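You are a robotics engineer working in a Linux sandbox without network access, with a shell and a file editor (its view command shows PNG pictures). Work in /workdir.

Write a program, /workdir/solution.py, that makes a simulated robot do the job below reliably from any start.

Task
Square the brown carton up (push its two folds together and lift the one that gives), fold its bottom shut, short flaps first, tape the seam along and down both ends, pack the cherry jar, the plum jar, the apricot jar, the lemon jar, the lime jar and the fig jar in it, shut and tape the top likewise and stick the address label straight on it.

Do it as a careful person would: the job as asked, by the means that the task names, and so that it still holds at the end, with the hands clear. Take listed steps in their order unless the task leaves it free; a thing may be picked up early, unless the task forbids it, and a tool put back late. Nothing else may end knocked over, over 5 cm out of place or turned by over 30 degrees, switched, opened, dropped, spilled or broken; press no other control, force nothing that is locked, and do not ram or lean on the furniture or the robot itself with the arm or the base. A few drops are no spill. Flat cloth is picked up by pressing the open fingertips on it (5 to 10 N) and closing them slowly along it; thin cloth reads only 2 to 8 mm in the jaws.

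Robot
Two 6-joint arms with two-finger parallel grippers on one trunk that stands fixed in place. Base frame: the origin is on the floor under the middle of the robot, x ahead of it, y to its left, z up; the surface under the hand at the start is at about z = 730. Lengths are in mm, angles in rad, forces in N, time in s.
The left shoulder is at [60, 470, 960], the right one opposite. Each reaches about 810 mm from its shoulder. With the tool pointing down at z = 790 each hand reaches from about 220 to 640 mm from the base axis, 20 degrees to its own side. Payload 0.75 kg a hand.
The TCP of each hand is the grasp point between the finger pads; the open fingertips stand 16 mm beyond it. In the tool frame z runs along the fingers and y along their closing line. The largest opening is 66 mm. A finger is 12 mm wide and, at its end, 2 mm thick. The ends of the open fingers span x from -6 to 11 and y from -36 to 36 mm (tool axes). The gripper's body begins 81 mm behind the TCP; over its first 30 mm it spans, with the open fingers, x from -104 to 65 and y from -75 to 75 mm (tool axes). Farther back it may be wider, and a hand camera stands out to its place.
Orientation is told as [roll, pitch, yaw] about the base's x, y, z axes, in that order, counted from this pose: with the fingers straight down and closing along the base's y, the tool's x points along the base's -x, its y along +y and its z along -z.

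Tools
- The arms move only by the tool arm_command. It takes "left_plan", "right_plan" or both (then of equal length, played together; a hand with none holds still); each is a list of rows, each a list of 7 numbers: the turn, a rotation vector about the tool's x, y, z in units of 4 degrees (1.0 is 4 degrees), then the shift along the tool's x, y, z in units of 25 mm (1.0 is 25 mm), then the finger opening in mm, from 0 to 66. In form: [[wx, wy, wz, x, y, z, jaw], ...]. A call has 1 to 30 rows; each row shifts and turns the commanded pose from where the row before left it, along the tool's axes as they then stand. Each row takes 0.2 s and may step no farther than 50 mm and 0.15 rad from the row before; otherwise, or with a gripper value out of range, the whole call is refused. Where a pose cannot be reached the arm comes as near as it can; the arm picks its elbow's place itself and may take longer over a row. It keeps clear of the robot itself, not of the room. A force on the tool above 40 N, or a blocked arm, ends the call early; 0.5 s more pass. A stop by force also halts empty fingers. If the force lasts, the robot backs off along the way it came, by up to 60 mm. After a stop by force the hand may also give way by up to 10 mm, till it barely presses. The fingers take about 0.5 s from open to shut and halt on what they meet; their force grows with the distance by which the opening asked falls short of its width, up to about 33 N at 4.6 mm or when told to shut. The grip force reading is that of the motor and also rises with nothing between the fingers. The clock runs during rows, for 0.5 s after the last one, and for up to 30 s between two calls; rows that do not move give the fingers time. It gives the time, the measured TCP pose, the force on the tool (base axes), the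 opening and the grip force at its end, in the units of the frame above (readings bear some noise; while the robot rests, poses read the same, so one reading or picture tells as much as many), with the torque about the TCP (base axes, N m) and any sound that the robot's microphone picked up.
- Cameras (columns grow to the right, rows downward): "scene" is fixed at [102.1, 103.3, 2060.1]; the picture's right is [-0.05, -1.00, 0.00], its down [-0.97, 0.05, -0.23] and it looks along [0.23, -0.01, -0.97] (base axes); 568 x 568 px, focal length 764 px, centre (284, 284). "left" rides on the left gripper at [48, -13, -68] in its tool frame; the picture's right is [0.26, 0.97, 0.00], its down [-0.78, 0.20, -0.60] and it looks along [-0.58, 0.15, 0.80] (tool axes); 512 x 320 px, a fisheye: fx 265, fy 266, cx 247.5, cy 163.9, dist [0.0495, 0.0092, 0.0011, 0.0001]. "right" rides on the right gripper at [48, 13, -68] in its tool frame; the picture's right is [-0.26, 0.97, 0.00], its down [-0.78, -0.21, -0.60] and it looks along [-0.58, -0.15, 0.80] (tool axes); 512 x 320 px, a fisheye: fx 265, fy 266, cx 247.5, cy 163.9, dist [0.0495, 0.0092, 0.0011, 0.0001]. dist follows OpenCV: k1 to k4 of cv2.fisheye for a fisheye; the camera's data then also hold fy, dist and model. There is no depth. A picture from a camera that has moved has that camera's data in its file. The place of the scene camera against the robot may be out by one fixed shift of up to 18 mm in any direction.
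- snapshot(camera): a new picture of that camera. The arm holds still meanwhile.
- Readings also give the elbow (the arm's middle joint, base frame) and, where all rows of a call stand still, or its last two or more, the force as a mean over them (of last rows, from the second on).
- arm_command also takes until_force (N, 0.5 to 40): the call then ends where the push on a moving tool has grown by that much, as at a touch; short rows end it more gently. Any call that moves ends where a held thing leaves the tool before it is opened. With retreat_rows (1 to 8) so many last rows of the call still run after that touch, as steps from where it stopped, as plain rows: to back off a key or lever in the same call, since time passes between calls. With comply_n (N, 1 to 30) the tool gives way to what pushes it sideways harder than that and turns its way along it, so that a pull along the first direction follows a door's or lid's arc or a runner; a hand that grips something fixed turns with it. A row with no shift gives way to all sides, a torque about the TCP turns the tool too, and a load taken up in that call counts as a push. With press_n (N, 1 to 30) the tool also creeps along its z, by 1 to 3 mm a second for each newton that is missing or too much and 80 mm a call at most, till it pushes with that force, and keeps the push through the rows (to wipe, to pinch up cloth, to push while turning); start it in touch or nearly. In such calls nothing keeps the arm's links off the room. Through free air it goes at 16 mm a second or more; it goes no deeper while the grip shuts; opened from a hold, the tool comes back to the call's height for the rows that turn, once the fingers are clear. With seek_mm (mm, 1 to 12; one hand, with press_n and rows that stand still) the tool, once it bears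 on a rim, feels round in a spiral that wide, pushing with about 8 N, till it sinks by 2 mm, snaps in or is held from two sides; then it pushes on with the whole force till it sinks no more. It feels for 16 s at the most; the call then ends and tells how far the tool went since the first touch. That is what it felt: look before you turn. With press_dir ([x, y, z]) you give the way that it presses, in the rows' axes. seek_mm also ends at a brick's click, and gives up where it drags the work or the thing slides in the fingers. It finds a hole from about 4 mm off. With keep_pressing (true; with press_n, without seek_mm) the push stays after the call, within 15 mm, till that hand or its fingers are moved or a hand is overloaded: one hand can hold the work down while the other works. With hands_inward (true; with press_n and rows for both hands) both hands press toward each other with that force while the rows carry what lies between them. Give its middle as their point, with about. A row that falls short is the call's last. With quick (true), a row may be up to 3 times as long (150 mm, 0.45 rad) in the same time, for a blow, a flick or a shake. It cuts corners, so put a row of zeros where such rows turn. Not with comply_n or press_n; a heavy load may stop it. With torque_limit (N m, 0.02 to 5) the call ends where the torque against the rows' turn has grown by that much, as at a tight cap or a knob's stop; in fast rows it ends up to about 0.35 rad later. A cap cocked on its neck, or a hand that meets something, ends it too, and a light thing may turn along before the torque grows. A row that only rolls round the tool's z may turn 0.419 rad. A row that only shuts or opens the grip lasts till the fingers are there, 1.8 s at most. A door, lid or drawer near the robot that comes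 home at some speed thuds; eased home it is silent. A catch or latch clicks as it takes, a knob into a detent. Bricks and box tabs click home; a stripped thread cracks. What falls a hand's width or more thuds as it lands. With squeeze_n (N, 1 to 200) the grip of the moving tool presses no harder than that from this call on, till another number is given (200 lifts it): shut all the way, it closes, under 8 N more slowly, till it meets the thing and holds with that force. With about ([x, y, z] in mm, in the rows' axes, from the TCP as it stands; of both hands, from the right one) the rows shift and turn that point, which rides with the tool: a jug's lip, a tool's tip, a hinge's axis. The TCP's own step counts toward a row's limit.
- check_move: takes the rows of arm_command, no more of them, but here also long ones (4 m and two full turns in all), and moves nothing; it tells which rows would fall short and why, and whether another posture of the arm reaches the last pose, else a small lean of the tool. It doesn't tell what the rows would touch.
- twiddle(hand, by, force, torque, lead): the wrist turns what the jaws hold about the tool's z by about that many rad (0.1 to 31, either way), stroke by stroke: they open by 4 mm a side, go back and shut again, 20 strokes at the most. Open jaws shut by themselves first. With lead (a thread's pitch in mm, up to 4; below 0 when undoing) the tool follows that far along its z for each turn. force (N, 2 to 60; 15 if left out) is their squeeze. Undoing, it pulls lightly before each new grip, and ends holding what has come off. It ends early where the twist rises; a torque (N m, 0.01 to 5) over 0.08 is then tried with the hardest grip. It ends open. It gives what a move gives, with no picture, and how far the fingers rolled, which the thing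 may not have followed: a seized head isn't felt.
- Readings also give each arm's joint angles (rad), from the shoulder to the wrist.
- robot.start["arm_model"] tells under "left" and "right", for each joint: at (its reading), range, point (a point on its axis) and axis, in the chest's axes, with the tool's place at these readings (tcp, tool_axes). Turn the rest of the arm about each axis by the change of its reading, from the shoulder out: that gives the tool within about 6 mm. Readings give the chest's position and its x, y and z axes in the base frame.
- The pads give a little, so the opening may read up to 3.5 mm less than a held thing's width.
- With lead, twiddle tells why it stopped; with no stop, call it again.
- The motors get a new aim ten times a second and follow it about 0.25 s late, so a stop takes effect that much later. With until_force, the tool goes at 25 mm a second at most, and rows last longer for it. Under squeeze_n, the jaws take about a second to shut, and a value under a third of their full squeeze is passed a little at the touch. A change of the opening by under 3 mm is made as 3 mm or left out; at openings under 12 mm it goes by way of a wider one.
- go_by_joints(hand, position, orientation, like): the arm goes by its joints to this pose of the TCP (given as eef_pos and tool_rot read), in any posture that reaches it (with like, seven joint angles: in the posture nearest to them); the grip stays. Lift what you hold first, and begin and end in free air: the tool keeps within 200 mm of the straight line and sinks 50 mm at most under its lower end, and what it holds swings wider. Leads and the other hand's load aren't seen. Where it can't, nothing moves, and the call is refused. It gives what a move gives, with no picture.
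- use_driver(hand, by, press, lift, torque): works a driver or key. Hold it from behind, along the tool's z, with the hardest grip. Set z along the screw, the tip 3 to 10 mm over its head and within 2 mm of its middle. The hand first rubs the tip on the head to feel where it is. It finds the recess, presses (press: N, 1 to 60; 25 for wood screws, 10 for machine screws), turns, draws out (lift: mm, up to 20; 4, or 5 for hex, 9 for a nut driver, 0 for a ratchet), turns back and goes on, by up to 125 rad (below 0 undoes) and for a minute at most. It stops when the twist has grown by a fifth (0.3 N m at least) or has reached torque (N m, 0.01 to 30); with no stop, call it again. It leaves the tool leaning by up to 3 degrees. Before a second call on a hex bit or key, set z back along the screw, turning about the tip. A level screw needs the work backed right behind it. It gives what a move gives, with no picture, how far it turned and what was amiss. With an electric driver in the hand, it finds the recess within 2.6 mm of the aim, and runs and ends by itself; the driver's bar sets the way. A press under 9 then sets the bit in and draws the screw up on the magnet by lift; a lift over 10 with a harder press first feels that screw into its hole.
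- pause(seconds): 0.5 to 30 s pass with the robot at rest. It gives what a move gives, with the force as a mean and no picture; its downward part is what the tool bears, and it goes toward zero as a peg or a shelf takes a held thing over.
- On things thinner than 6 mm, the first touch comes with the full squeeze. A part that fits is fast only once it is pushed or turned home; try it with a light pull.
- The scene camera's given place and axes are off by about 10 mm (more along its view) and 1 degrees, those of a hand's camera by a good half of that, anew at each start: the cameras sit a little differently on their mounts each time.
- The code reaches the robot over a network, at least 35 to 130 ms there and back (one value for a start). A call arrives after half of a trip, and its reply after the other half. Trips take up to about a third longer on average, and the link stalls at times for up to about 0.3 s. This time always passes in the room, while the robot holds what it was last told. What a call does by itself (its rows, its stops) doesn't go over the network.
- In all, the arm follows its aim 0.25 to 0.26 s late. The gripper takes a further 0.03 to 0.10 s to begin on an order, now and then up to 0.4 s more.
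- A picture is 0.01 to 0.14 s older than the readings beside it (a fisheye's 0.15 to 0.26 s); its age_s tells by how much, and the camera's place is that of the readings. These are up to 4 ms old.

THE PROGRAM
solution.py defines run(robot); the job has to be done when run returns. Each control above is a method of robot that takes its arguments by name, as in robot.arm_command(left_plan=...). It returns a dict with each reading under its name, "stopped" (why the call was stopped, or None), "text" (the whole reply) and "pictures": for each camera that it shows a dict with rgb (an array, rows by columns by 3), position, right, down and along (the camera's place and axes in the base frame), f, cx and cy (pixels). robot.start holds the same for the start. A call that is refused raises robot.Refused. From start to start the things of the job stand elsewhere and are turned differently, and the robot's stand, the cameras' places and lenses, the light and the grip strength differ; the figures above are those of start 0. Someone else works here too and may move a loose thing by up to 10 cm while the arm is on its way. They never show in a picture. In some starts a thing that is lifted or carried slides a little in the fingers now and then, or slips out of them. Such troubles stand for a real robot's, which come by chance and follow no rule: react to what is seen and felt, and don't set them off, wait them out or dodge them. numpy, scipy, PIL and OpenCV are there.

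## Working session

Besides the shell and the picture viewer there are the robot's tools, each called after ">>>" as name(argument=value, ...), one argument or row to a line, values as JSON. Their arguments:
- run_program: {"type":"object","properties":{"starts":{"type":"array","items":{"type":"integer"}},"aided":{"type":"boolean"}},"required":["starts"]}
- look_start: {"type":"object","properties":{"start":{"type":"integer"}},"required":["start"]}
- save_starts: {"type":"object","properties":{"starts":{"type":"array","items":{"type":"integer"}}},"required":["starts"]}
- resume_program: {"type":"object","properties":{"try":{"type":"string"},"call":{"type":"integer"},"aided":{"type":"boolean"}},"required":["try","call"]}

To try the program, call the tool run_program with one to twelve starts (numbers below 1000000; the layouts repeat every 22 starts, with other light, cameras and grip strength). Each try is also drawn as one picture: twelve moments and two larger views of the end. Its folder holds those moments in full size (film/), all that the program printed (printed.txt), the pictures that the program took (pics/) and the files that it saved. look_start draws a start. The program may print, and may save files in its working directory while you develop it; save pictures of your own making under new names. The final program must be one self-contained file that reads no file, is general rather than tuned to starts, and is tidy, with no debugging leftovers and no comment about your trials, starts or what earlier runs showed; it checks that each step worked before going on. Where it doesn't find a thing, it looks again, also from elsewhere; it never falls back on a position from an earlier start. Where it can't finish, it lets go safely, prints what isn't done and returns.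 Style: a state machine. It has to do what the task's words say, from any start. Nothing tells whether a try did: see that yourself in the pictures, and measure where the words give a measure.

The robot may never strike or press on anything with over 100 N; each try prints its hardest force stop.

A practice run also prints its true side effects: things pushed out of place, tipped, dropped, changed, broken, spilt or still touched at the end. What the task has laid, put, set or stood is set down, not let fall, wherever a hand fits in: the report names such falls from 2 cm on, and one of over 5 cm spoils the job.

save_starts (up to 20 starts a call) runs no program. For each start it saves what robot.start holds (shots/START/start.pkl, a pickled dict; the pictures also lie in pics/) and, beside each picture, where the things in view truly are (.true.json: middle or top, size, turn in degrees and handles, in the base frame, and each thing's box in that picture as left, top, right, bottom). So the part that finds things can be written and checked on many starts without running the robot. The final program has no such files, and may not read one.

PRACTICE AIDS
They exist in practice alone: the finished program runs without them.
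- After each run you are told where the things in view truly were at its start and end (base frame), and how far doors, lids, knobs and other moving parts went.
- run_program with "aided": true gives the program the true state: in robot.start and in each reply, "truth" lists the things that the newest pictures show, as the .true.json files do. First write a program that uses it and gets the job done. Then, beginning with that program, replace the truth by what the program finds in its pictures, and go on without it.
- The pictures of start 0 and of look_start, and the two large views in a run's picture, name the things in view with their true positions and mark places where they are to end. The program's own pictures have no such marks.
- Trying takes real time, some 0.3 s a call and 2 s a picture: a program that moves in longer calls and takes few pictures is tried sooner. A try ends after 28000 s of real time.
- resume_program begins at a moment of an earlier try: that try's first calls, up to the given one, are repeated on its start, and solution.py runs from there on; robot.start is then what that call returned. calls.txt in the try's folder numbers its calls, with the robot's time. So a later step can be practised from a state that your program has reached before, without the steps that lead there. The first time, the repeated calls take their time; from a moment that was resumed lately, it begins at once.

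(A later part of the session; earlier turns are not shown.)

```bash
cd /workdir && cat src/a_core.py
```

```text
"""Set up a flat carton, tape its bottom, pack six jars, tape its top and label it.

Lengths are in mm and in the base frame; poses are 4 x 4 matrices.
"""
import math
import re
from collections import Counter
from contextlib import suppress
from functools import cached_property

import cv2
import numpy as np
from scipy.optimize import least_squares

# ---------------------------------------------------------------- geometry

TABLE = 730.0
X, Y, Z = np.eye(3)
DOWN = np.diag([-1.0, 1.0, -1.0])
SIDE = {'left': 1.0, 'right': -1.0}
NO_PUSH = np.zeros(3)


def vec(*values):
    return np.array(values, float)


def unit(v):
    return np.asarray(v, float) / np.linalg.norm(v)


def cross(a, b):
    return vec(a[1] * b[2] - a[2] * b[1], a[2] * b[0] - a[0] * b[2], a[0] * b[1] - a[1] * b[0])


def sin(deg):
    return math.sin(math.radians(deg))


def cos(deg):
    return math.cos(math.radians(deg))


def wrap(deg, period=360.0):
    return (deg + period / 2) % period - period / 2


def heading(v):
    return math.degrees(math.atan2(v[1], v[0]))


def level(deg):
    return vec(cos(deg), sin(deg), 0)


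def spin(w):
    """The rotation matrix of a rotation vector."""
    return cv2.Rodrigues(np.array(w, float))[0]


def turn(axis, deg):
    return spin(unit(axis) * math.radians(deg))


def rotvec(R):
    w = vec(R[2, 1] - R[1, 2], R[0, 2] - R[2, 0], R[1, 0] - R[0, 1]) / 2
    s, c = np.linalg.norm(w), (np.trace(R) - 1) / 2
    if s < 1e-6:
        return w if c > 0 else cv2.Rodrigues(np.array(R))[0].ravel()
    return w * math.atan2(s, c) / s


def pose(p, R=np.eye(3)):
    T = np.eye(4)
    T[:3, :3], T[:3, 3] = R, p
    return T


def inv(T):
    return pose(-T[:3, :3].T @ T[:3, 3], T[:3, :3].T)


def apply(T, p):
    return np.asarray(p, float) @ T[:3, :3].T + T[:3, 3]


def shifted(T, d):
    return pose(T[:3, 3] + d, T[:3, :3])


def backed(T, mm):
    """The tool pose drawn back along its fingers."""
    return shifted(T, -mm * T[:3, 2])


def about(p, axis, deg):
    R = turn(axis, deg)
    return pose(np.asarray(p) - R @ p, R)


def aim(z, y):
    """Tool axes with the fingers along z, closing as nearly as may be along y."""
    z = unit(z)
    y = unit(np.asarray(y, float) - z * np.dot(y, z))
    return np.column_stack([cross(y, z), y, z])


def leaning(d, deg):
    """The direction that leans from straight down toward the level direction d."""
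    return unit(d) * sin(deg) - Z * cos(deg)


def tip(p, R):
    """The tool pose that has its fingertips at p."""
    return pose(np.asarray(p, float) - 16 * R[:, 2], R)


def blend(A, B, t):
    return pose(A[:3, 3] + t * (B[:3, 3] - A[:3, 3]), A[:3, :3] @ spin(t * rotvec(A[:3, :3].T @ B[:3, :3])))


def apart(A, B):
    """Distance and angle (degrees) between two poses."""
    return np.linalg.norm(A[:3, 3] - B[:3, 3]), math.degrees(np.linalg.norm(rotvec(A[:3, :3].T @ B[:3, :3])))


def steps(A, B, mm, deg):
    distance, angle = apart(A, B)
    return max(1, math.ceil(max(distance / mm, angle / deg) - 1e-6))


def between(A, B, n):
    return [blend(A, B, (i + 1) / n) for i in range(n)]


class Trouble(Exception):
    """A step did not work out."""


class OutOfReach(Trouble):
    """An arm cannot do what was planned; nothing has moved."""


# ---------------------------------------------------------------- kinematics

RANGE = np.array([[-3.054, 3.054], [-1.815, 1.221], [0.35, 3.106], [-3.054, 3.054], [-1.832, 2.199], [-3.054, 3.054]])
UPPER_ARM, FOREARM, HAND, ELBOW_BEND = 305.94, 300.0, 200.0, 0.1974
PLAY = np.radians([0.22, 1.05, 0.52, 0.17, 0.26, 0.24])  # friction lets a joint trail its aim by this much
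SAG = np.radians([0, 0.3, 0.1, 0, 0, 0])
STIFFNESS = vec(200, 185, 400, 65, 250, 30)  # N m / rad


def shoulder(side):
    return vec(60, 470 * SIDE[side], 960)


def roll_z(a):
    c, s = math.cos(a), math.sin(a)
    return np.array([[c, -s, 0], [s, c, 0], [0, 0, 1]])


def pitch_y(a):
    c, s = math.cos(a), math.sin(a)
    return np.array([[c, 0, s], [0, 1, 0], [-s, 0, c]])


def chain(side, q):
    """The tool pose, and a point and the direction of each joint's axis."""
    s, base = -SIDE[side], shoulder(side)
    waist = roll_z(s * q[0])
    elbow = base + waist @ pitch_y(q[1] + ELBOW_BEND)[:, 2] * UPPER_ARM
    fore = waist @ pitch_y(q[1] + q[2]) @ roll_z(s * q[3])
    wrist = elbow + fore[:, 2] * FOREARM
    R = fore @ pitch_y(q[4]) @ roll_z(s * q[5])
    axes = [s * Z, waist[:, 1], waist[:, 1], s * fore[:, 2], fore[:, 1], s * R[:, 2]]
    return pose(wrist + R[:, 2] * HAND, R), np.array([base, base, elbow, wrist, wrist, wrist]), np.array(axes)


def forward(side, q):
    return chain(side, q)[0]


def jacobian(side, q):
    """How the TCP shifts (m) and turns with each joint."""
    T, points, axes = chain(side, q)
    return np.vstack([np.cross(axes, T[:3, 3] - points).T / 1000, axes.T])


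def postures(side, T):
    """The two sets of joint angles that give the pose; none if it is too far."""
    s = -SIDE[side]
    w = T[:3, 3] - HAND * T[:3, 2] - shoulder(side)
    d = np.linalg.norm(w)
    if not 20 < d < UPPER_ARM + FOREARM - 0.01:
        return []
    waist = math.atan2(w[1], w[0])
    lift = math.atan2(math.hypot(w[0], w[1]), w[2]) - math.acos((UPPER_ARM ** 2 + d ** 2 - FOREARM ** 2) / (2 * UPPER_ARM * d))
    bend = math.pi - math.acos((UPPER_ARM ** 2 + FOREARM ** 2 - d ** 2) / (2 * UPPER_ARM * FOREARM))
    M = (roll_z(waist) @ pitch_y(lift + bend)).T @ T[:3, :3]
    return [vec(s * waist, lift - ELBOW_BEND, bend + ELBOW_BEND, s * math.atan2(k * M[1, 2], k * M[0, 2]),
                k * math.acos(min(1, max(-1, M[2, 2]))), s * math.atan2(k * M[2, 1], -k * M[2, 0])) for k in (1, -1)]


def nearest_posture(side, T, q):
    options = postures(side, T)
    for option in options:
        option[[3, 5]] += 2 * math.pi * np.round((q - option)[[3, 5]] / (2 * math.pi))
    return min(options, key=lambda option: np.abs(option - q).sum(), default=None)


def wrist_bend(a, b):
    """On the step between two postures: the least bend of the wrist, and how much the hand swings about it."""
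    first, last = (q[4] * vec(math.cos(q[3]), math.sin(q[3])) for q in (a, b))
    swing = last - first
    return np.linalg.norm(first + swing * np.clip(-first @ swing / (swing @ swing + 1e-12), 0, 1)), np.linalg.norm(swing)


def hasty(a, b):
    """Whether the step between two postures is too long for one row; a nearly straight wrist needs very short ones."""
    bend, swing = wrist_bend(a, b)
    return np.abs(a - b).max() > 0.3 or bend < 0.13 and swing > 0.015


def margin(side, q):
    """Room (rad) to the joints' ends and, in like measure, before the left elbow swings out to the room's wall."""
    if q is None:
        return -1.0
    outward = -math.sin(q[0]) * math.sin(q[1] + ELBOW_BEND) * UPPER_ARM if side == 'left' and q[0] > 0 else 0
    return min(np.min(q - RANGE[:, 0]), np.min(RANGE[:, 1] - q), (60 - outward) / 100)


# ---------------------------------------------------------------- pictures

def _mount(position, right, down):
    z = unit(cross(right, down))
    return pose(position, aim(z, down))


MOUNT = {'left': _mount([47.6, -12.6, -67.3], [0.26, 0.97, 0], [-0.78, 0.2, -0.6]),
         'right': _mount([47.6, 12.6, -68.9], [-0.26, 0.97, 0], [-0.78, -0.21, -0.6])}


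def viewpoint(side, target, direction, distance, right):
    """The tool pose from which the hand's camera looks at the target."""
    z = unit(direction)
    return pose(np.asarray(target) - distance * z, aim(z, cross(z, right))) @ inv(MOUNT[side])


class Picture:
    def __init__(self, camera, data):
        self.camera, self.rgb = camera, np.ascontiguousarray(data['rgb'], np.uint8)
        self.fisheye = data.get('model') == 'fisheye'
        self.T = self.told = pose(data['position'], aim(data['along'], data['down']))
        self.focal, self.centre = vec(data['f'], data.get('fy', data['f'])), vec(data['cx'], data['cy'])
        self.dist = np.asarray(data.get('dist', [0] * 4), float)

    def project(self, points, T=None):
        T = self.T if T is None else T
        p = (np.asarray(points, float) - T[:3, 3]) @ T[:3, :3]
        if not self.fisheye:
            return self.centre + self.focal * p[..., :2] / np.maximum(p[..., 2:], 1.0)
        r = np.maximum(np.hypot(p[..., 0], p[..., 1]), 1e-9)
        angle = np.arctan2(r, p[..., 2])
        return self.centre + self.focal * p[..., :2] * (angle * np.polyval([*self.dist[::-1], 1], angle ** 2) / r)[..., None]

    def shows(self, pixels, border=2):
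        return np.all((pixels >= border) & (pixels <= np.array(self.rgb.shape[1::-1]) - 1 - border), axis=-1)


def sample(image, pixels, border=cv2.BORDER_REPLICATE):
    """An image's values at a two-dimensional array of pixel places."""
    return cv2.remap(image, *np.moveaxis(np.float32(pixels), -1, 0).copy(), cv2.INTER_LINEAR, borderMode=border)


# ---------------------------------------------------------------- the arms

class Arm:
    """What is known of one arm. Its angles are the true ones: the readings plus an offset."""

    def __init__(self, side, reading):
        self.side, self.offset, self.mount = side, np.zeros(6), np.eye(4)
        self.jaw = reading[side + '_finger_gap']
        self.read(reading)
        self.restart()

    def read(self, reading):
        roll, pitch, yaw = reading[self.side + '_tool_rot']
        self.told = pose(reading[self.side + '_eef_pos'], roll_z(yaw) @ pitch_y(pitch) @ spin(X * roll) @ DOWN)
        self.angles = np.delete(reading[self.side + '_joint angles'], 2)
        self.gap, self.force = reading[self.side + '_finger_gap'], vec(*reading[self.side + '_force'])

    def restart(self):
        """Take the present pose as the commanded one."""
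        self.sent, self.goal = self.told, self.q
        self.way, self.trim, self.push, self.bearing = np.zeros(6), np.zeros(6), np.zeros(3), np.zeros(3)

    @property
    def q(self):
        return self.angles + self.offset

    @property
    def at(self):
        return self.corrected(self.told, self.angles)

    @property
    def aimed(self):
        return forward(self.side, self.goal)

    def corrected(self, told, angles):
        return told @ inv(forward(self.side, angles)) @ forward(self.side, angles + self.offset)

    def follow_wrist(self):
        """A wrist that came near straight may have gone on bent the other way."""
        if np.abs(self.goal - self.q).max() > 1.5:
            self.goal, self.trim = nearest_posture(self.side, self.aimed, self.q), np.zeros(6)

    def note_way(self, change):
        self.way = np.clip(self.way + change / np.maximum(0.004, PLAY / 4), -1, 1)

    def command_for(self, q, push):
        """The pose to send so that the joints come to q and the tool's bearing point pushes with that force."""
        self.note_way(q - self.goal)
        self.goal = q
        lever = forward(self.side, q)[:3, :3] @ self.bearing / 1000
        strain = jacobian(self.side, q).T @ np.append(push, cross(lever, push)) / STIFFNESS
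        return forward(self.side, q - self.offset + self.trim + PLAY * self.way - SAG + strain)


class Rig:
    """Moves the two arms to true poses, and takes pictures with true camera places."""

    def __init__(self, robot):
        self.robot, self.reading = robot, robot.start
        self.arms = {side: Arm(side, robot.start) for side in SIDE}
        self.scene_shift = np.eye(4)
        self.heard, self.still = Counter(), True
        self.unsure = set()  # the arms whose commanded pose is known only roughly, since a stop

    def __getitem__(self, side):
        return self.arms[side]

    def call(self, name, **arguments):
        try:
            self.reading = getattr(self.robot, name)(**arguments)
        except self.robot.Refused as refusal:
            raise Trouble(f'{name} was refused: {refusal}') from refusal
        self.still = name == 'pause' or self.still and name == 'snapshot'
        if 'left_eef_pos' in self.reading:
            for arm in self.arms.values():
                arm.read(self.reading)
        self.heard.update({sound for sound in ('rip', 'snap') for line in self.reading['text'].split('\n')
                           if line.startswith('heard') and sound in line})
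        return self.reading

    def picture(self, camera):
        if not self.still and camera != 'scene':
            self.call('pause', seconds=0.5)
        picture = Picture(camera, self.call('snapshot', camera=camera)['pictures'][camera])
        picture.angles = None if camera == 'scene' else self[camera].angles
        self.place(picture)
        return picture

    def place(self, picture):
        if picture.camera == 'scene':
            picture.T = picture.told @ self.scene_shift
        else:
            arm = self[picture.camera]
            picture.T = forward(arm.side, picture.angles + arm.offset) @ MOUNT[arm.side] @ arm.mount

    def move(self, mm=40.0, deg=7.0, jaw=None, push=None, hold=0, **paths):
        """Take one hand or both in straight lines through poses, at mm and deg a row at the most."""
        paths = {side: [path] if isinstance(path, np.ndarray) else list(path) for side, path in paths.items()}
        legs = max(map(len, paths.values()))
        poses = {side: [self[side].aimed] for side in paths}
        for leg in range(legs):
            ends = {side: path[min(leg, len(path) - 1)] for side, path in paths.items()}
            n = max(steps(poses[side][-1], ends[side], mm, deg) for side in paths)
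            for side in paths:
                poses[side] += between(poses[side][-1], ends[side], n)
        tracks, row = {side: [self[side].goal] for side in paths}, 1
        while row < len(poses[side]):
            ahead = {side: nearest_posture(side, poses[side][row], tracks[side][-1]) for side in paths}
            for side, q in ahead.items():
                if q is None or margin(side, q - self[side].offset) < 0.02:
                    raise OutOfReach(f'the {side} hand cannot reach {np.round(poses[side][row][:3, 3])}')
            if any(hasty(tracks[side][-1], q) and steps(*poses[side][row - 1:row + 1], 1, 0.3) > 1 for side, q in ahead.items()):
                for P in poses.values():
                    P.insert(row, blend(P[row - 1], P[row], 0.5))
                continue
            tracks, row = {side: tracks[side] + [q] for side, q in ahead.items()}, row + 1
        self.play({side: track[1:] for side, track in tracks.items()}, jaw, push, hold)

    def play(self, tracks, jaw=None, push=None, hold=0):
        """Go through equally long lists of postures; the push changes evenly on the way."""
        poses = {}
        for side, track in tracks.items():
            arm = self[side]
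            pushes = np.linspace(arm.push, self.pick(push, side, arm.push), len(track) + 1)[1:]
            poses[side] = [arm.command_for(q, force) for q, force in zip(track, pushes)]
            poses[side] += poses[side][-1:] * hold
            arm.push, arm.jaw = pushes[-1], self.pick(jaw, side, arm.jaw)
        ahead = [dict(zip(poses, stop)) for stop in zip(*poses.values())]
        while ahead:
            ahead = self.send(ahead)
        for side in tracks:
            self[side].follow_wrist()

    def send(self, stops):
        """Make one call's worth of the way through the stops, each a pose for every hand that moves. Gives the stops that are left."""
        rows = [{side: self[side].sent for side in stops[0]}]
        for stop in stops:
            n = max(steps(rows[-1][side], T, 49, 8.5) for side, T in stop.items())
            rows += [{side: blend(rows[-1][side], T, (i + 1) / n) for side, T in stop.items()} for i in range(n)]
        plans = {side + '_plan': [self.row(side, A[side], B[side]) for A, B in zip(rows, rows[1:31])] for side in stops[0]}
        unsure, self.unsure = self.unsure, set(SIDE)
        reply = self.call('arm_command', **plans)
        if not reply['stopped'] and 'short by' not in reply['text']:
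            self.unsure = unsure
            for side, T in rows[:31][-1].items():
                self[side].sent = T
            return rows[31:]
        slid = re.search(r'row (\d+) \((left|right) hand\): the held thing left', reply['stopped'] or '')
        if slid and self[slid[2]].jaw > 0:  # a flap has slid between fingers that were not meant to hold it
            for side in (*stops[0], slid[2]):
                self[side].sent = self[side].told
            return rows[int(slid[1]):]
        for side in stops[0]:
            self[side].restart()
        raise Trouble(f"a move was cut short: {reply['stopped'] or 'out of reach'}")

    def row(self, side, A, B):
        D = inv(A) @ B
        return np.round([*np.degrees(rotvec(D[:3, :3])) / 4, *D[:3, 3] / 25, self[side].jaw], 6).tolist()

    @staticmethod
    def pick(value, side, default):
        value = value.get(side) if isinstance(value, dict) else value
        return default if value is None else value

    def grip(self, side, jaw, hold=0):
        self.play({side: [self[side].goal]}, jaw, None, hold)

    def settle(self, *sides, within=1.5):
        """In free air, trim the commands till the hands are where they are meant to be."""
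        for _ in range(3):
            off = [side for side in sides if apart(self[side].at, self[side].aimed)[0] > within]
            if not off:
                return
            for side in off:
                arm = self[side]
                wanted, now = arm.aimed, arm.at
                miss = np.append((wanted - now)[:3, 3] / 1000, rotvec(wanted[:3, :3] @ now[:3, :3].T))
                error = np.clip(np.linalg.lstsq(jacobian(side, arm.goal), miss, rcond=0.03)[0], -0.05, 0.05)
                error[np.abs(error) < 0.0015] = 0
                arm.trim = arm.trim + error
                arm.way = np.where(error == 0, arm.way, np.sign(error))
            self.play({side: [self[side].goal] for side in off})

    def touch_down(self, *sides, reach=7):
        """Creep on downward, in steps, till each hand sinks no more. Gives how far below its present aim each one rests."""
        start, met = {side: self[side].aimed[2, 3] for side in sides}, {}
        for _ in range(reach):
            before = {side: self[side].at[2, 3] for side in sides if side not in met}
            self.move(**{side: shifted(self[side].aimed, -3 * Z) for side in before}, hold=1)
            for side, height in before.items():
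                now = self[side].at[2, 3]
                if height - now < 1.2 and now - self[side].aimed[2, 3] > 2:
                    met[side] = start[side] - now
            if len(met) == len(sides):
                return [met[side] for side in sides]
        raise Trouble('nothing was felt under the hand')

    def go_by_joints(self, side, q):
        arm = self[side]
        T = forward(side, q - arm.offset)
        R = T[:3, :3] @ DOWN
        self.call('go_by_joints', hand=side, position=T[:3, 3].tolist(), like=np.insert(q - arm.offset, 2, 0).tolist(),
                  orientation=[math.atan2(R[2, 1], R[2, 2]), -math.asin(np.clip(R[2, 0], -1, 1)), math.atan2(R[1, 0], R[0, 0])])
        arm.restart()
        self.unsure.discard(side)
```

```bash
cd /workdir && cat src/c_travel.py src/d_carton.py
```

```text
# ---------------------------------------------------------------- travel through free air

PARK = vec(0.55, -0.35, 1.93, 0, 1.56, 0)
# Balls that cover a hand: x, y, z in tool axes, and the radius.
HAND_BALLS = np.array([[2, -34, 8, 9], [2, 34, 8, 9], [-6, -42, -35, 20], [-6, 42, -35, 20], [-8, -58, -92, 22], [-8, 58, -92, 22],
                       [-8, 0, -105, 36], [47, 0, -84, 22], [-80, 0, -100, 30], [0, 0, -155, 45], [0, 0, -205, 45]], float)


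class Block:
    """A box-shaped obstacle: its pose and its half sizes, and a radius by which it is larger all round."""

    def __init__(self, T, half, radius=0.0):
        self.into, self.half, self.radius = inv(T), np.asarray(half, float), radius

    def distance(self, points):
        out = np.abs(apply(self.into, points)) - self.half
        return np.linalg.norm(np.maximum(out, 0), axis=-1) + np.minimum(out.max(-1), 0) - self.radius


def is_clear(path, blocks, balls=HAND_BALLS):
    """Whether the hand keeps off the blocks in all of these poses."""
    points = np.array([apply(T, balls[:, :3]) for T in path])
    return all(np.min(block.distance(points) - balls[:, 3]) > 4 for block in blocks)


ROOM = [Block(pose([500, 0, 640]), [900, 900, 140]),  # the table and the low things on it
        Block(pose([0, 0, 740]), [172, 900, 98]),  # the robot's stand
        Block(pose([790, 350, 800], turn(Y, 35)), [70, 330, 250])]  # the leaflet


def arm_balls(side, q, load=()):
    T, joints, _ = chain(side, q)
    balls = np.vstack([HAND_BALLS, *load])
    forearm = np.linspace(joints[2], joints[3], 4, endpoint=False)
    return np.vstack([apply(T, balls[:, :3]), forearm]), np.append(balls[:, 3], [42] * 4)


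def other(side):
    return 'right' if side == 'left' else 'left'


class Traveller(Rig):
    """A rig that finds its own way between the places where it works."""

    def __init__(self, robot):
        super().__init__(robot)
        self.blocks, self.loads = {}, {side: () for side in SIDE}

    def clearance(self, side, q, beside=None):
        points, radii = arm_balls(side, q, self.loads[side])
        room = min(np.min(block.distance(points) - radii) for block in [*ROOM, *self.blocks.values()])
        theirs, sizes = arm_balls(other(side), self[other(side)].goal if beside is None else beside, self.loads[other(side)])
        return min(room, np.min(np.linalg.norm(points[:, None] - theirs, axis=-1) - radii[:, None] - sizes))

    def ease(self, side, q, path):
        """The least margin from the joints' ends, a straight wrist and the furniture on the way from posture q through the poses."""
        worst = 0.35
        for A, B in zip(path[:1] + path, path):
            for T in between(A, B, steps(A, B, 40, 8)):
                last, q = q, nearest_posture(side, T, q)
                if q is None:
                    return -1.0
                points, radii = arm_balls(side, q - self[side].offset, self.loads[side])
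                room = min(np.min(block.distance(points) - radii) for block in ROOM[1:])
                worst = min(worst, margin(side, q - self[side].offset), 2 * wrist_bend(last, q)[0] - 0.1, 0.1 + room / 100)
        return worst

    def best(self, side, path):
        return max((self.ease(side, q, path) for q in postures(side, path[0])), default=-1)

    def can(self, side, paths, least=0.25):
        return any(self.ease(side, q, path) > least for path in paths for q in postures(side, path[0])[:1])

    def prefer(self, side, paths):
        """The first of the paths that the arm follows with ease; all of them if there is no such one."""
        return next(([path] for path in paths if self.can(side, [path], 0.2)), paths)

    def entry(self, side, paths):
        """Of equally good paths, the one that the arm follows best, and the posture in which to begin it."""
        options = []
        for path in paths:
            for q in postures(side, path[0]):
                room = self.ease(side, q, path)
                if room > 0.04:
                    flipped = q[4] < 0.15
                    options.append((room * 8 - np.abs(q - PARK)[3:].sum() / 3 - 2 * flipped, q, path))
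        if not options:
            raise OutOfReach(f'the {side} hand has no way to work at {np.round(paths[0][0][:3, 3])}')
        return max(options, key=lambda option: option[0])[1:]

    def raised(self, side, q, height):
        """Postures that have the tool of posture q higher up."""
        T = forward(side, q)
        options = [nearest_posture(side, shifted(T, (max(height - T[2, 3], 0)) * Z + toward), q)
                   for toward in (0 * Z, 70 * unit((shoulder(side) - T[:3, 3]) * (1, 1, 0)))]
        return [option for option in options if margin(side, option) > 0.08 and option[4] * q[4] > 0][:1]

    def route(self, side, q):
        start = self[side].goal
        routes = [[q]]
        for height in (940, 1040, 1120):
            up, down = self.raised(side, start, height), self.raised(side, q, height)
            routes += [down + [q], up + [q], up + down + [q], up + [PARK] + down + [q]]
        floor = min(20, self.clearance(side, start) - 2, self.clearance(side, q) - 2)

        def cost(stops):
            legs = list(zip([start] + stops, stops))
            room = min(self.clearance(side, p) for a, b in legs for p in np.linspace(a, b, 11))
            return max(floor - room, 0) + sum(np.max(np.abs(b - a) * (2, 2, 2, 1, 1, 1)) + 0.1 for a, b in legs)

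        return min(routes, key=cost)

    def track(self, side, stops):
        """The postures, row by row, on the way through the stops."""
        track, pace = [self[side].goal], 0.65 if len(self.loads[side]) else 1.0
        for q in stops:
            n = max(steps(forward(side, track[-1]), forward(side, q), 42 * pace, 7.5 * pace), math.ceil(np.abs(q - track[-1]).max() / 0.2))
            track += list(np.linspace(track[-1], q, n + 1)[1:])
        return track[1:]

    def follow(self, side, stops, jaw):
        """Go through the stops. Rows cannot take the wrist through straight, so there it goes by its joints."""
        start, ahead = self[side].goal, []
        for stop in stops:
            if start[4] * stop[4] < 0:
                straight, bend = start + (stop - start) * start[4] / (start[4] - stop[4]), np.eye(6)[4] * np.sign(stop[4])
                self.play({side: self.track(side, ahead + [straight - 0.3 * bend])}, jaw, NO_PUSH)
                self.go_by_joints(side, straight + 0.3 * bend)
                ahead = []
            start, ahead = stop, ahead + [stop]
        self.play({side: self.track(side, ahead)}, jaw, NO_PUSH)

    def travel(self, jaw=None, **goals):
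        """Bring one hand or both to postures, keeping clear of the room and of each other."""
        if len(goals) == 2 and all(q[4] * self[side].goal[4] > 0 for side, q in goals.items()):
            tracks = {side: self.track(side, self.route(side, q)) for side, q in goals.items()}
            n = max(map(len, tracks.values()))
            tracks = {side: track + track[-1:] * (n - len(track)) for side, track in tracks.items()}
            apiece = min(self.clearance(side, q, PARK) for side in tracks for q in tracks[side])
            if min(self.clearance('left', a, b) for a, b in zip(tracks['left'], tracks['right'])) > min(15, apiece - 1):
                return self.play(tracks, jaw, NO_PUSH)
        for side in sorted(goals, key=lambda side: -self.clearance(side, goals[side])):
            self.follow(side, self.route(side, goals[side]), jaw)

    def begin(self, jaw=None, **choices):
        """Travel to the first pose of the best of each hand's paths. Gives the paths that were chosen."""
        chosen = {side: self.entry(side, paths) for side, paths in choices.items()}
        self.travel(jaw, **{side: q for side, (q, _) in chosen.items()})
        self.settle(*chosen)
        return [path for _, path in chosen.values()]

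    def park(self, *sides):
        goals = {side: PARK for side in sides or SIDE if np.abs(self[side].goal - PARK).max() > 0.05}
        if goals:
            self.travel(**goals)
        for side in sorted(self.unsure.intersection(goals)):
            self.go_by_joints(side, PARK)

    def peek(self, target, distance=360):
        """Pictures of a place from those of the empty hands that can have it in view above their open fingers."""
        goals = dict.fromkeys(SIDE, PARK)
        for side in SIDE:
            toward = unit((target - shoulder(side)) * (1, 1, 0))
            views = [pose(target - far * leaning(toward, tilt), aim(leaning(toward, tilt - 21), cross(Z, toward)))
                     for far in (distance, 0.8 * distance) for tilt in (32, 44, 20, 56, 8, 68, -5)]
            goals[side] = next((q for T in views for q in postures(side, T)[:1]
                                if self.ease(side, q, [T]) > 0.15 and self.clearance(side, q, goals[other(side)]) > 25), PARK)
        self.travel(66, **goals)
        return [self.picture(side) for side in SIDE if goals[side] is not PARK]

    def back_off(self, side, away):
        """Draw a hand away from whatever it touches, and then up, as far as it goes with ease."""
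        arm = self[side]
        home = unit((shoulder(side) - arm.aimed[:3, 3]) * (1, 1, 0))
        firsts = [shifted(arm.aimed, share * away + inward * home) for share, inward in ((1, 0), (0.6, 0), (0.6, 15), (0.3, 25))]
        paths = [[first, shifted(first, rise * Z + inward * home)] for first in firsts for rise in (100, 50, 10) for inward in (0, 35)]
        with suppress(OutOfReach):
            self.move(**{side: max(paths, key=lambda path: min(self.ease(side, arm.goal, path), 0.06))}, mm=15)


def either_roll(path):
    """A path, and the same with the fingers changing places."""
    return [list(path), [T @ pose(0 * Z, turn(Z, 180)) for T in path]]


# ---------------------------------------------------------------- the carton

LONG, SHORT, DEEP, FLAP, CARD = 210.0, 150.0, 112.0, 75.0, 3.0
SHORT_FLAPS, LONG_FLAPS = (0, 2), (1, 3)
BOTTOM_UP, UPRIGHT = TABLE + FLAP + DEEP, TABLE + CARD + DEEP  # the height of the upper rim


class Lying:
    """The carton flat or on its side. Its frame is on the table under the lower long wall, x toward its top end."""

    parts, strides, hinges = (), np.diag([4.0, 4, 1.5, 3]), [3]

    def __init__(self, x, y, yaw, opening):
        self.values, self.opening = vec(x, y, yaw, opening), opening
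        self.T = pose([x, y, TABLE], turn(Z, yaw))
        self.slope = vec(0, -cos(opening), sin(opening)) * SHORT
        self.middle = self.T @ pose(self.slope / 2)

    def changed(self, values):
        return Lying(*values)

    def bent(self, hinge):
        """The values with other openings and the same middle."""
        return [vec(*apply(self.middle, cos(a) * SHORT / 2 * Y)[:2], self.values[2], a) for a in (2, *range(10, 111, 8))]

    def plates(self, eye):
        """The corners of each wall with its two flaps, in the order in which they cover each other."""
        along, slant = vec(DEEP / 2 + FLAP, 0, 0), turn(X, -self.opening)
        lower, upper = (CORNERS * (along + (0, 105, 1.6)) + lift for lift in (1.6 * Z, self.slope + 3.6 * Z + 1.6 * unit(self.slope)))
        ends = [(CORNERS * (along + (-4, 75, 1.6))) @ slant.T + self.slope / 2 + 3 * Z + side * (105 + 1.6 * sin(self.opening)) * Y
                for side in (-1, 1)]
        ends = ends if apply(inv(self.middle), eye) @ slant[:, 2] > 0 else ends[::-1]
        return [apply(self.T, plate) for plate in (lower, *ends, upper)]

    def block(self):
        return Block(self.middle, [DEEP / 2 + FLAP, (LONG + abs(self.slope[1])) / 2, self.slope[2] / 2 + 8])


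class Standing:
    """The carton on one end. Its frame is in the middle of the upper rim, x along the long walls.

    The upper flaps are numbered from +x round to the left; their angles count inward from upright.
    """

    strides, hinges = np.vstack([np.diag([4.0, 4, 2, 2, 5, 5, 5, 5]), [0, 0, 2, -2, 0, 0, 0, 0]]), [5, 7, 4, 6]

    def __init__(self, x, y, yaw, skew, *flaps, rim):
        self.values, self.yaw, self.skew, self.flaps, self.rim = vec(x, y, yaw, skew, *flaps), yaw, skew, vec(*flaps), rim
        self.T = pose([x, y, rim], turn(Z, yaw))
        self.u, self.v, self.upright = self.T[:3, 0], self.T[:3, 1], rim == UPRIGHT

    def flap(self, i, angle=None):
        """A flap's frame: in the middle of its hinge, y out of its outer face and z toward its edge."""
        sign = 1 if i < 2 else -1
        if i in SHORT_FLAPS:
            place, outward = vec(sign * 106, 0, -4), sign * level(self.skew)
        else:
            place, outward = sign * 76 * level(90 + self.skew), sign * Y
        return self.T @ pose(place, aim(Z, outward) @ turn(X, self.flaps[i] if angle is None else angle))

    def changed(self, values):
        return Standing(*values, rim=self.rim)

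    def bent(self, hinge):
        """The values with one flap at other angles."""
        return [np.where(np.arange(8) == hinge, a, self.values) for a in range(-66, 91, 6)]

    def plates(self, eye):
        """The corners of the floor, if there is one yet, of each wall and of each upper flap, in the order in which they cover each other."""
        height, shear = (self.rim - TABLE) / 2, np.array([X, level(90 + self.skew), Z])
        floor = [CORNERS * (105, 75, 1) - (2 * height - 5) * Z] * self.upright
        walls = [CORNERS * half + middle for sign in (1, -1) for half, middle in
                 (((1.6, 76, height - 2), (106.5 * sign, 0, -height - 2)), ((106, 1.6, height), (0, 76.5 * sign, -height)))]
        walls.sort(key=lambda wall: (apply(inv(self.T), eye) - wall.mean(0))[:2] @ unit(wall.mean(0)[:2]))
        frames = [self.flap(i) for i in range(4)]
        order = sorted(range(4), key=lambda i: (apply(inv(frames[i]), eye)[1] > 0, i % 2, -np.linalg.norm(frames[i][:3, 3] - eye)))
        flaps = [apply(frames[i], CORNERS * ((71, 102)[i % 2], 1.6, FLAP / 2) + FLAP / 2 * Z) for i in order]
        return [apply(self.T, plate @ shear) for plate in floor + walls] + flaps

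    def folded(self, angles):
        return Standing(*self.values[:4], *[angles.get(i, a) for i, a in enumerate(self.flaps)], rim=self.rim)

    def stands_at(self, place, mm, deg):
        return np.linalg.norm(self.values[:2] - place[:2]) < mm and abs(self.yaw - place[2]) < deg

    def block(self):
        out = FLAP * np.sin(np.radians(np.clip(-self.flaps, 0, 90)))
        top = self.rim + FLAP * max(map(cos, self.flaps))
        return Block(shifted(self.T, ((top + TABLE) / 2 - self.rim) * Z),
                     [108 + out[::2].max(), 78 + out[1::2].max(), (top - TABLE) / 2])

    @cached_property
    def parts(self):
        """Blocks that cover the walls and the upper flaps closely."""
        body = Block(shifted(self.T, (TABLE - self.rim) / 2 * Z), [108, 78, (self.rim - TABLE) / 2])
        return [body] + [Block(self.flap(i) @ pose(FLAP / 2 * Z), [(SHORT, LONG)[i % 2] / 2, 2, FLAP / 2]) for i in range(4)]


def middle_of(carton):
    return np.vstack(carton.plates(Z)).mean(0)


class CartonFit:
    """How well cartons near a guess fit the brown shape and its edges in some pictures, at so many mm to a pixel.

    What the clutter covers, a list of convex solids, tells nothing.
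    """

    def __init__(self, pictures, guess, scale, clutter):
        reach = np.linalg.norm(np.vstack(guess.plates(Z)) - middle_of(guess), axis=1).max() + 20 * scale - 10
        self.guess, self.views = guess, [View(picture, middle_of(guess), reach, scale) for picture in pictures]
        self.browns = [is_brown(view.colours) * (view.shown & (view.draw(clutter) == 0)) for view in self.views]

    def drawings(self, values):
        carton = self.guess.changed(values)
        return [view.draw(carton.plates(view.origin)) for view in self.views]

    def score(self, values):
        doubt = np.abs(values - self.guess.values) / np.abs(self.guess.strides).max(0)
        return sum(view.area_support(image > 0, brown) + 4 * view.edge_support(image)
                   for view, brown, image in zip(self.views, self.browns, self.drawings(values))) - 60 * np.sqrt(doubt).sum() * len(self.views)

    def agreement(self, values):
        """The share of the brown shape that agrees with the carton's outline."""
        wrong = right = 0
        for brown, image in zip(self.browns, self.drawings(values)):
            rim = (cv2.dilate(image, np.ones((21, 21))) > 0) & (image == 0)
            wrong += np.sum((image > 0) & (brown < -0.5)) + np.sum(rim & (brown > 0.5))
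            right += np.sum((image > 0) & (brown > 0))
        return (right - wrong) / max(right, 1)

    def climb(self, values, hinges, sizes):
        """Better values near these; of the hinges only those listed may bend."""
        fixed = [hinge for hinge in self.guess.hinges if hinge not in hinges]
        return climb(self.score, values, [stride for stride in self.guess.strides if not stride[fixed].any()], sizes)


def fit_carton(pictures, guess, hinges, clutter=()):
    """The carton near a guess that best fits the pictures, with some hinges free to be at any angle; and how well it agrees."""
    values = CartonFit(pictures, guess, 4.0, clutter).climb(guess.values, (), (4, 2, 1, 0.5))
    fit = CartonFit(pictures, guess.changed(values), 1.6, clutter)
    values = fit.climb(values, (), (0.5, 0.25))
    for hinge in hinges:
        values = max([values, *guess.changed(values).bent(hinge)], key=fit.score)
    values = fit.climb(values, guess.hinges if hinges else (), (0.5, 0.25, 0.25, 0.12))
    return guess.changed(values), fit.agreement(values)


def spot_carton(pictures, guess):
    """The guess, moved to the largest patch that the pictures agree to be brown, and turned to fit it."""
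    views = [plan_view(picture, (100, -400), (800, 700), middle_of(guess)[2], 8.0) for picture in pictures]
    brown = sum(shown * (is_brown(colours) > 0) for colours, shown, _ in views) / (sum(shown for _, shown, _ in views) + 0.5)
    brown = cv2.GaussianBlur(np.float32(brown), (0, 0), 10, borderType=cv2.BORDER_CONSTANT)
    place, values = views[0][2][np.unravel_index(brown.argmax(), brown.shape)], guess.values.copy()
    values[:2] += (place - middle_of(guess))[:2]
    pictures = sorted(pictures, key=lambda picture: -picture.shows(picture.project(place + 150 * CIRCLE)).sum())[:3]
    fit = CartonFit(pictures, guess.changed(values), 6.0, ())
    turned = [fit.climb(values + a * np.eye(len(values))[2], (), (4, 2, 1)) for a in range(-45, 46, 15)]
    return guess.changed(max(turned, key=fit.score))
```

View /workdir/runs/098_start26/film.png

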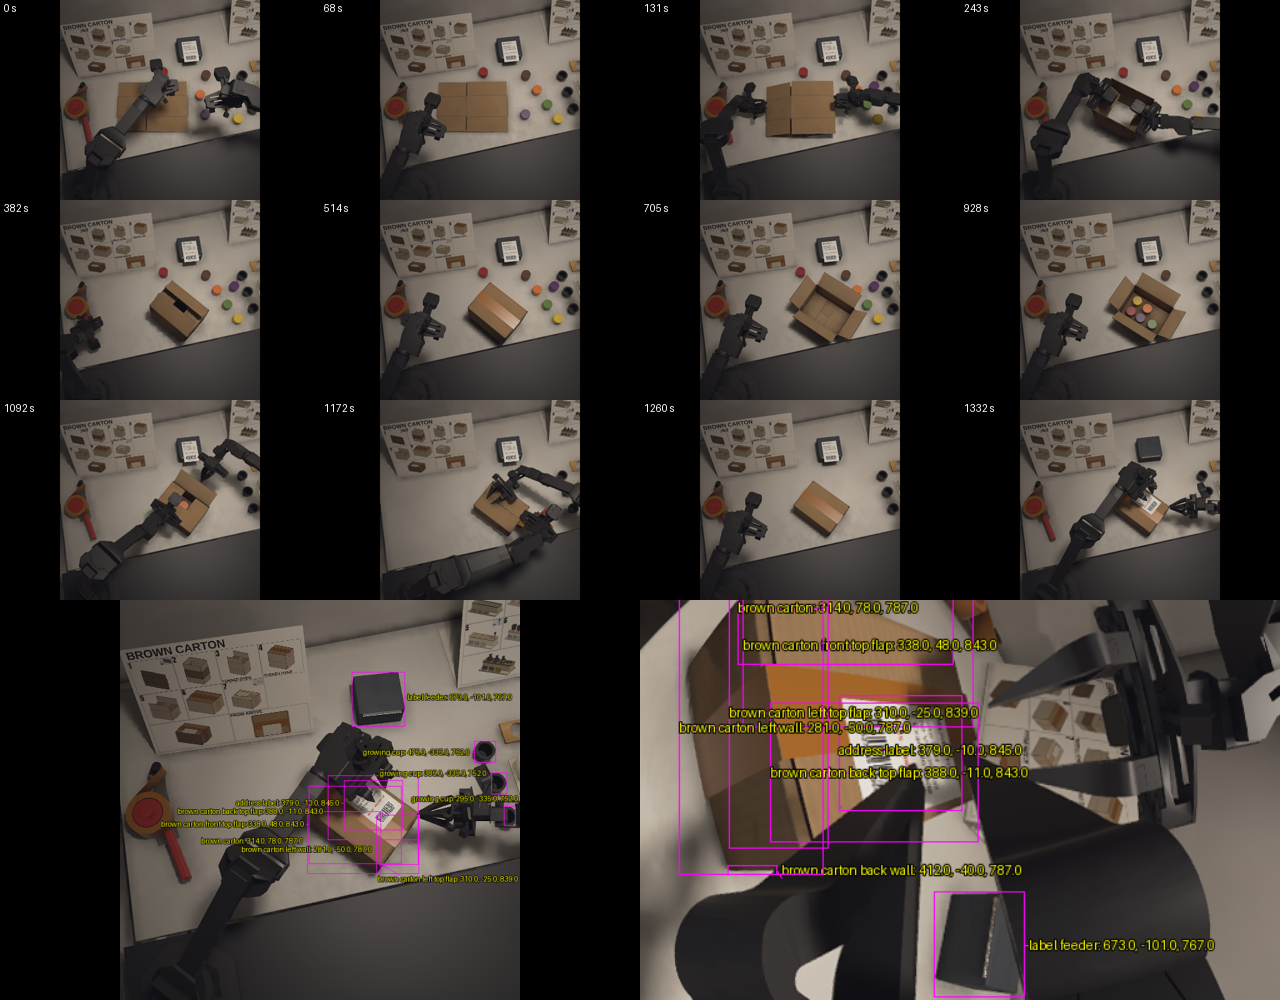

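```bash
cd /workdir && ls runs/098_start26 | head -30; cat dev/lg.sh; cat dev/harness.py
```

```text
calls.txt
ck_031_make_room.pkl
ck_045_make_room.pkl
ck_062_make_room.pkl
ck_062_slide.pkl
ck_075_make_room.pkl
ck_075_square.pkl
ck_105_stand.pkl
ck_121_crease.pkl
ck_135_crease.pkl
ck_148_fold_short.pkl
ck_162_fold_long.pkl
ck_183_fold_last.pkl
ck_196_press_long.pkl
ck_210_fetch_gun.pkl
ck_227_aim_gun.pkl
ck_234_hold_shut.pkl
ck_241_tape.pkl
ck_289_return_gun.pkl
ck_302_flip.pkl
ck_338_draw_near.pkl
ck_353_spread.pkl
ck_368_spread.pkl
ck_383_pack.pkl
ck_405_pack.pkl
ck_418_pack.pkl
ck_441_pack.pkl
ck_464_pack.pkl
ck_487_pack.pkl
ck_510_pack.pkl
# lg.sh run start from-pattern nlines  (no per-call lines unless 5th arg)
f=$(ls -d /workdir/runs/$1*_start$2)/log.txt
if [ -n "$5" ]; then grep -A $4 -m1 -- "$3" $f; else grep -v '^     #' $f | grep -A $4 -m1 -- "$3"; fi | cut -c1-${W:-200}


# ---- dev only
import pickle, sys, types, base64, traceback, time as _time
SLOW = 200
np.set_printoptions(precision=2, suppress=True, linewidth=170)
DRY = False
import builtins
def _log(*a):
    if DRY: return builtins.print(*a)
    with open('log.txt', 'a') as f: builtins.print(*a, file=f)
_M = types.ModuleType('sol'); sys.modules['sol'] = _M; _mod = Rig.__module__
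for _n, _c in list(globals().items()):
    if isinstance(_c, type) and _c.__module__ == _mod and _n[0] != '_' and _n not in dir(__import__('builtins')): _c.__module__ = 'sol'; setattr(_M, _n, _c)
_call = Rig.call
def _logged(self, name, **a):
    self.n = getattr(self, 'n', 0) + 1
    w0 = _time.time(); t0 = getattr(self, 'time', 0); r = _call(self, name, **a); self.wall = _time.time() - w0
    if not DRY and name != 'snapshot' and self.wall > 6 + 6 * (r.get('time', t0) - t0):
        _log(f"  SLOW #{self.n} {self.wall:.0f} s for {r.get('time', t0) - t0:.1f}"); self.slow = getattr(self, 'slow', 0) + self.wall
        if self.slow > SLOW: raise _Stop
    if 'truth' in r: self.truth = {t['name'].replace('brown carton ', ''): t for t in r['truth']}; self.recent = {**(getattr(self, 'recent', {}) if name == 'snapshot' else {}), **self.truth}
    if 'time' in r: self.time = r['time']
    if 'left_force' in r: self.F = {s: r[s + '_force'] for s in SIDE}
    odd = [l[:150] for l in r['text'].split('\n') if l and not l.startswith(('left_', 'right_', 'chest', 'time', 'left joints allow', 'right joints allow', 'hardest press', 'stops so far'))]
    if odd and name not in ('snapshot', 'go_by_joints'): _log('  note:', odd)
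    if name == 'arm_command' and not DRY:
        for s in SIDE:
            if s + '_plan' in a:
                m = self[s]; q = nearest_posture(s, m.sent, m.angles)
                if q is not None: _log(f"     #{self.n} {s[0]} n{len(a[s + '_plan'])} lag{_ints((m.sent - m.told)[:3, 3])} {apart(m.sent, m.told)[1]:.0f}d dq{np.round(np.degrees(q - m.angles), 1).tolist()} F{_ints(r[s + '_force'])} g{m.gap:.1f}".replace(', ', ','))
    return r
Rig.call = _logged
_pic = Rig.picture
def _picture(self, camera):
    p = _pic(self, camera)
    if not DRY:
        pickle.dump(dict(pic=p.__dict__.copy(), truth=getattr(self, 'truth', None), q={s: self[s].q for s in SIDE}, state=getattr(self, 'state', None), fix=getattr(self, 'fix', None),
                         expect=getattr(self, 'expected', None)), open(f'p_{self.n:03d}_{camera}.pkl', 'wb'))
    return p
Rig.picture = _picture
def _ints(v): return np.round(v).astype(int).tolist()
def true_tube(g):
    t = g.truth; th = getattr(g, 'th', 90.0 if getattr(g, 'expected', 'S')[0] != 'Lying' else g.expected[1][3])
    for k in ('left wall', 'right wall'):
        if k in t: th = t[k]['now']
    if 'back wall' in t: th = 180 - t['back wall']['now']
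    g.th = th; d = vec(-cos(th), sin(th), 0) * 75; u = 105 * X
    P = {'back wall': d, 'left wall': u, 'right wall': -u}
    for e, s in (('bottom', -1), ('top', 1)):
        P[f'front {e} flap'] = -d + Z * 56 * s; P[f'back {e} flap'] = d + Z * 56 * s
        P[f'left {e} flap'] = u + Z * 52 * s; P[f'right {e} flap'] = -u + Z * 52 * s
    A = [p for k, p in P.items() if k in t]; B = [t[k]['pivot'] if 'flap' in k else t[k]['centre'] for k in P if k in t]
    if 'inside' in t: A.append(-d + vec(0, 75, -50)); B.append(t['inside']['top'])
    if len(A) < 3: return None
    A = np.array(A); B = np.array(B, float); U, _, V = np.linalg.svd((B - B.mean(0)).T @ (A - A.mean(0)))
    R = U @ np.diag([1, 1, np.linalg.det(U @ V)]) @ V
    return g.fix @ pose(B.mean(0) - R @ A.mean(0), R), th, P
def true_carton(g, guess):
    r = true_tube(g)
    if r is None: return guess
    C, th, P = r
    if abs(C[2, 2]) < 0.7:
        p = apply(C, P['front top flap'] * (1, 1, 0)); L = Lying(p[0], p[1], heading(C[:3, 2]), th); L.tilt = C[2, :3]
        return L
    end = 'top' if C[2, 2] > 0 else 'bottom'; ref = guess.yaw if isinstance(guess, Standing) else 40
    yaw = ref + wrap(heading(C[:3, 0]) - ref, 180); flaps = list(guess.flaps) if isinstance(guess, Standing) else [0] * 4
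    for k, p in P.items():
        if end in k and k in g.truth: flaps[round((heading(C[:3, :3] @ (p * (1, 1, 0))) - yaw) / 90) % 4] = g.truth[k]['now']
    S = Standing(*C[:2, 3], yaw, wrap(heading(C[:3, :3] @ P['back wall']) - yaw - 90, 180), *flaps, rim=guess.rim if isinstance(guess, Standing) else C[2, 3] + 56); S.tilt = vec(*C[2, :2], C[2, 3] + 56)
    return S
def _show(c): return f"{type(c).__name__[0]}{_ints(c.values)}" + (f" t{np.round(c.tilt, 2).tolist()}" if hasattr(c, 'tilt') else '')
def _err(T, G):
    if T is None or G is None: return ' err ?'
    E = inv(T) @ G; return f" err{np.round(E[:3, 3], 1).tolist()}{np.round(np.degrees(rotvec(E[:3, :3])), 1).tolist()}"
def true_label(g):
    t = g.truth.get('address label')
    return None if not t else g.fix @ pose(t['centre'], turn(Z, t['yaw'] + 90))
def _note(self, tag, T=None):
    if DRY: return
    g = self.rig; t = f"  [{getattr(g, 'time', 0):.0f}] {tag}"; aided = hasattr(g, 'fix')
    if tag.startswith('agreement'): self.said = tag[10:]; return
    if tag == 'gun': return _log((t + (f" {_ints(T[:3, 3])} {heading(T[:3, 0]):.0f}" if T is not None else ' none') + (_err(true_gun(g, np.eye(3)), T) if aided else '')).replace(', ', ','))
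    if tag == 'grip':
        A = forward('left', g['left'].q)
        if T is not None: t += f" {_ints(T[:3, 3])} droop {-math.degrees(rotvec(T[:3, :3] @ turn(X, 180))[1]):.0f}" + (_err(true_gun(g, (A @ T)[:3, :3]), A @ T) if aided else '')
        return _log(t.replace(', ', ','))
    if tag.startswith('label'):
        if aided and T is None and true_label(g) is not None: L = inv(true_carton(g, self.carton).T) @ true_label(g); t += f" true {_ints(L[:3, 3])} {heading(L[:3, 0]):.0f} {g.truth['address label']}"
        return _log((t + (_err(true_label(g), T) if aided and T is not None else '')).replace(', ', ','))
    for s in SIDE:
        m = g[s]; A = m.at
        if np.abs(m.goal - PARK).max() > 0.06: t += f" {s[0].upper()} e{_ints(A[:3,3]-m.aimed[:3,3])} {apart(A,m.aimed)[1]:.0f}d F{_ints(g.F[s])} g{m.gap:.0f}"
    if aided and self.carton is not None: t += ' ' + _show(true_carton(g, self.carton))
    if aided and self.gun_grip is not None and 'red tape gun' in g.truth:
        B = inv(true_carton(g, self.carton).T) @ true_gun(g, g['left'].at[:3, :3] @ self.gun_grip[:3, :3]); t += f" roller{_ints(B[:3, 3])} h{math.degrees(math.atan2(-B[2, 0], -B[0, 0])):.0f} ax{_ints(57 * B[[0, 2], 2])}"
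    _log(t.replace(', ', ','))
Job.note = _note
_expect = Job.expect
def _expect2(self, c): _expect(self, c); self.rig.expected = (type(c).__name__, c.values, getattr(c, 'rim', None))
Job.expect = _expect2
_look = Job.look
def _shadow_look(self, expected, *hinges):
    g = self.rig; self.said = '?'; trouble = pictures = None; n0 = getattr(g, 'n', 0)
    if DRY:
        self.expect(expected); g.peek(middle_of(expected)); g.park(); return []
    if hasattr(g, 'truth') and not hasattr(g, 'fix'):
        d = np.array([self.jars[k] - g.first[k + ' jar']['centre'] for k in self.jars if k + ' jar' in g.first]); g.fix = pose([*np.median(d, 0)[:2], 0]); _log('  fix', g.fix[:2, 3], 'spread', d[:, :2].std(0))
    try: pictures = _look(self, expected, *hinges)
    except Trouble as e:
        if self.said == '?': raise
        trouble = e
    t = f"  [{g.time:.0f}] look {n0}-{g.n} {self.said} {_show(self.carton)}"
    if hasattr(g, 'fix'):
        keep = g.truth; g.truth = g.recent; true = true_carton(g, self.carton); g.truth = keep
        if true is not self.carton:
            same = type(true) is type(self.carton); e = self.carton.values - true.values if same else None
            t += f" err{np.round(e, 1).tolist()}" if same else ' TRUE ' + _show(true)
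            if SHADOW and (trouble or not same or np.abs(e[:3]).max() > 6 or np.abs(e[3:]).max() > 10): self.expect(true); t += ' SUBST'; trouble = None; pictures = pictures or []
    _log(t.replace(', ', ','))
    if trouble: raise trouble
    return pictures
Job.look = _shadow_look
def _dump(job, state):
    g = job.rig; keep = g.robot, g.reading; g.robot = g.reading = None
    sc = job.scene; job.scene = None; pickle.dump((job, state), open(f'ck_{g.n:03d}_{state}.pkl', 'wb')); g.robot, g.reading = keep; job.scene = sc
class _Stop(Exception): pass
_step = Job.step
def _step2(self, state):
    global RESUMED
    g = self.rig
    if RESUMED:
        state, RESUMED = RESUMED, None; self.visits.clear(); self.tries = 0
        if state in ('make_room', 'pack', 'draw_near'): self.glance()
    if STOP and state == STOP.split(':')[0] and (':' not in STOP or self.seams == int(STOP[-1])) or state == 'recover' and sum(n for (s, _), n in self.visits.items() if s == 'recover') > TROUBLES: raise _Stop
    if not DRY and hasattr(g, 'n'): _dump(self, state)
    g.state = state; _log(f"{state} @{getattr(g, 'n', 0)}")
    try: return _step(self, state)
    except (Trouble, ValueError) as e:
        _log('TROUBLE', state, str(e)[:150], [f.lineno for f in traceback.extract_tb(sys.exc_info()[2])][2:]); self.note('at')
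        if not DRY: g.picture('scene')
        raise
Job.step = _step2
RESUMED = None
def run(robot):
    global RESUMED
    if RESUME:
        job, state = pickle.loads(base64.b64decode(RESUME)); job.rig.robot = robot; job.rig.reading = robot.start; RESUMED = FIRST or state
        for a in job.rig.arms.values(): a.read(robot.start)
    else: job = Job(robot)
    if 'truth' in robot.start and not RESUME: job.rig.first = {t['name']: t for t in robot.start['truth']}
    try: job.work()
    except _Stop: print('stopped', job.rig.state)
def true_gun(g, guess):
    t = g.truth.get('red tape gun')
    if not t: return None
    c = np.array(t['centre']); h = np.array(t['handles'][0]); yaw = math.radians(t['yaw'])
    def res(w):
        R = guess @ spin(w)
        return [*(R @ vec(-93.4, -18.3, 0) - (h - c)), 100 * (math.acos(np.clip(R[2, 2], -1, 1)) - math.radians(t['tilt'])), 100 * (R[1, 0] * math.cos(yaw) - R[0, 0] * math.sin(yaw)), *(w * (300 if len(g.loads['left']) else 0.5, 0.5, 0.5))]
    R = guess @ spin(least_squares(res, np.full(3, 1e-3)).x)
    return g.fix @ pose(c + R @ vec(141.5, -50.5, 0), R)
_travel = Traveller.travel
def _tr(self, jaw=None, **goals):
    _travel(self, jaw, **goals)
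    for s in goals:
        if np.abs(self[s].q - self[s].goal).max() > 0.1: _log('  OFF', s, self[s].q, self[s].goal)
Traveller.travel = _tr
```

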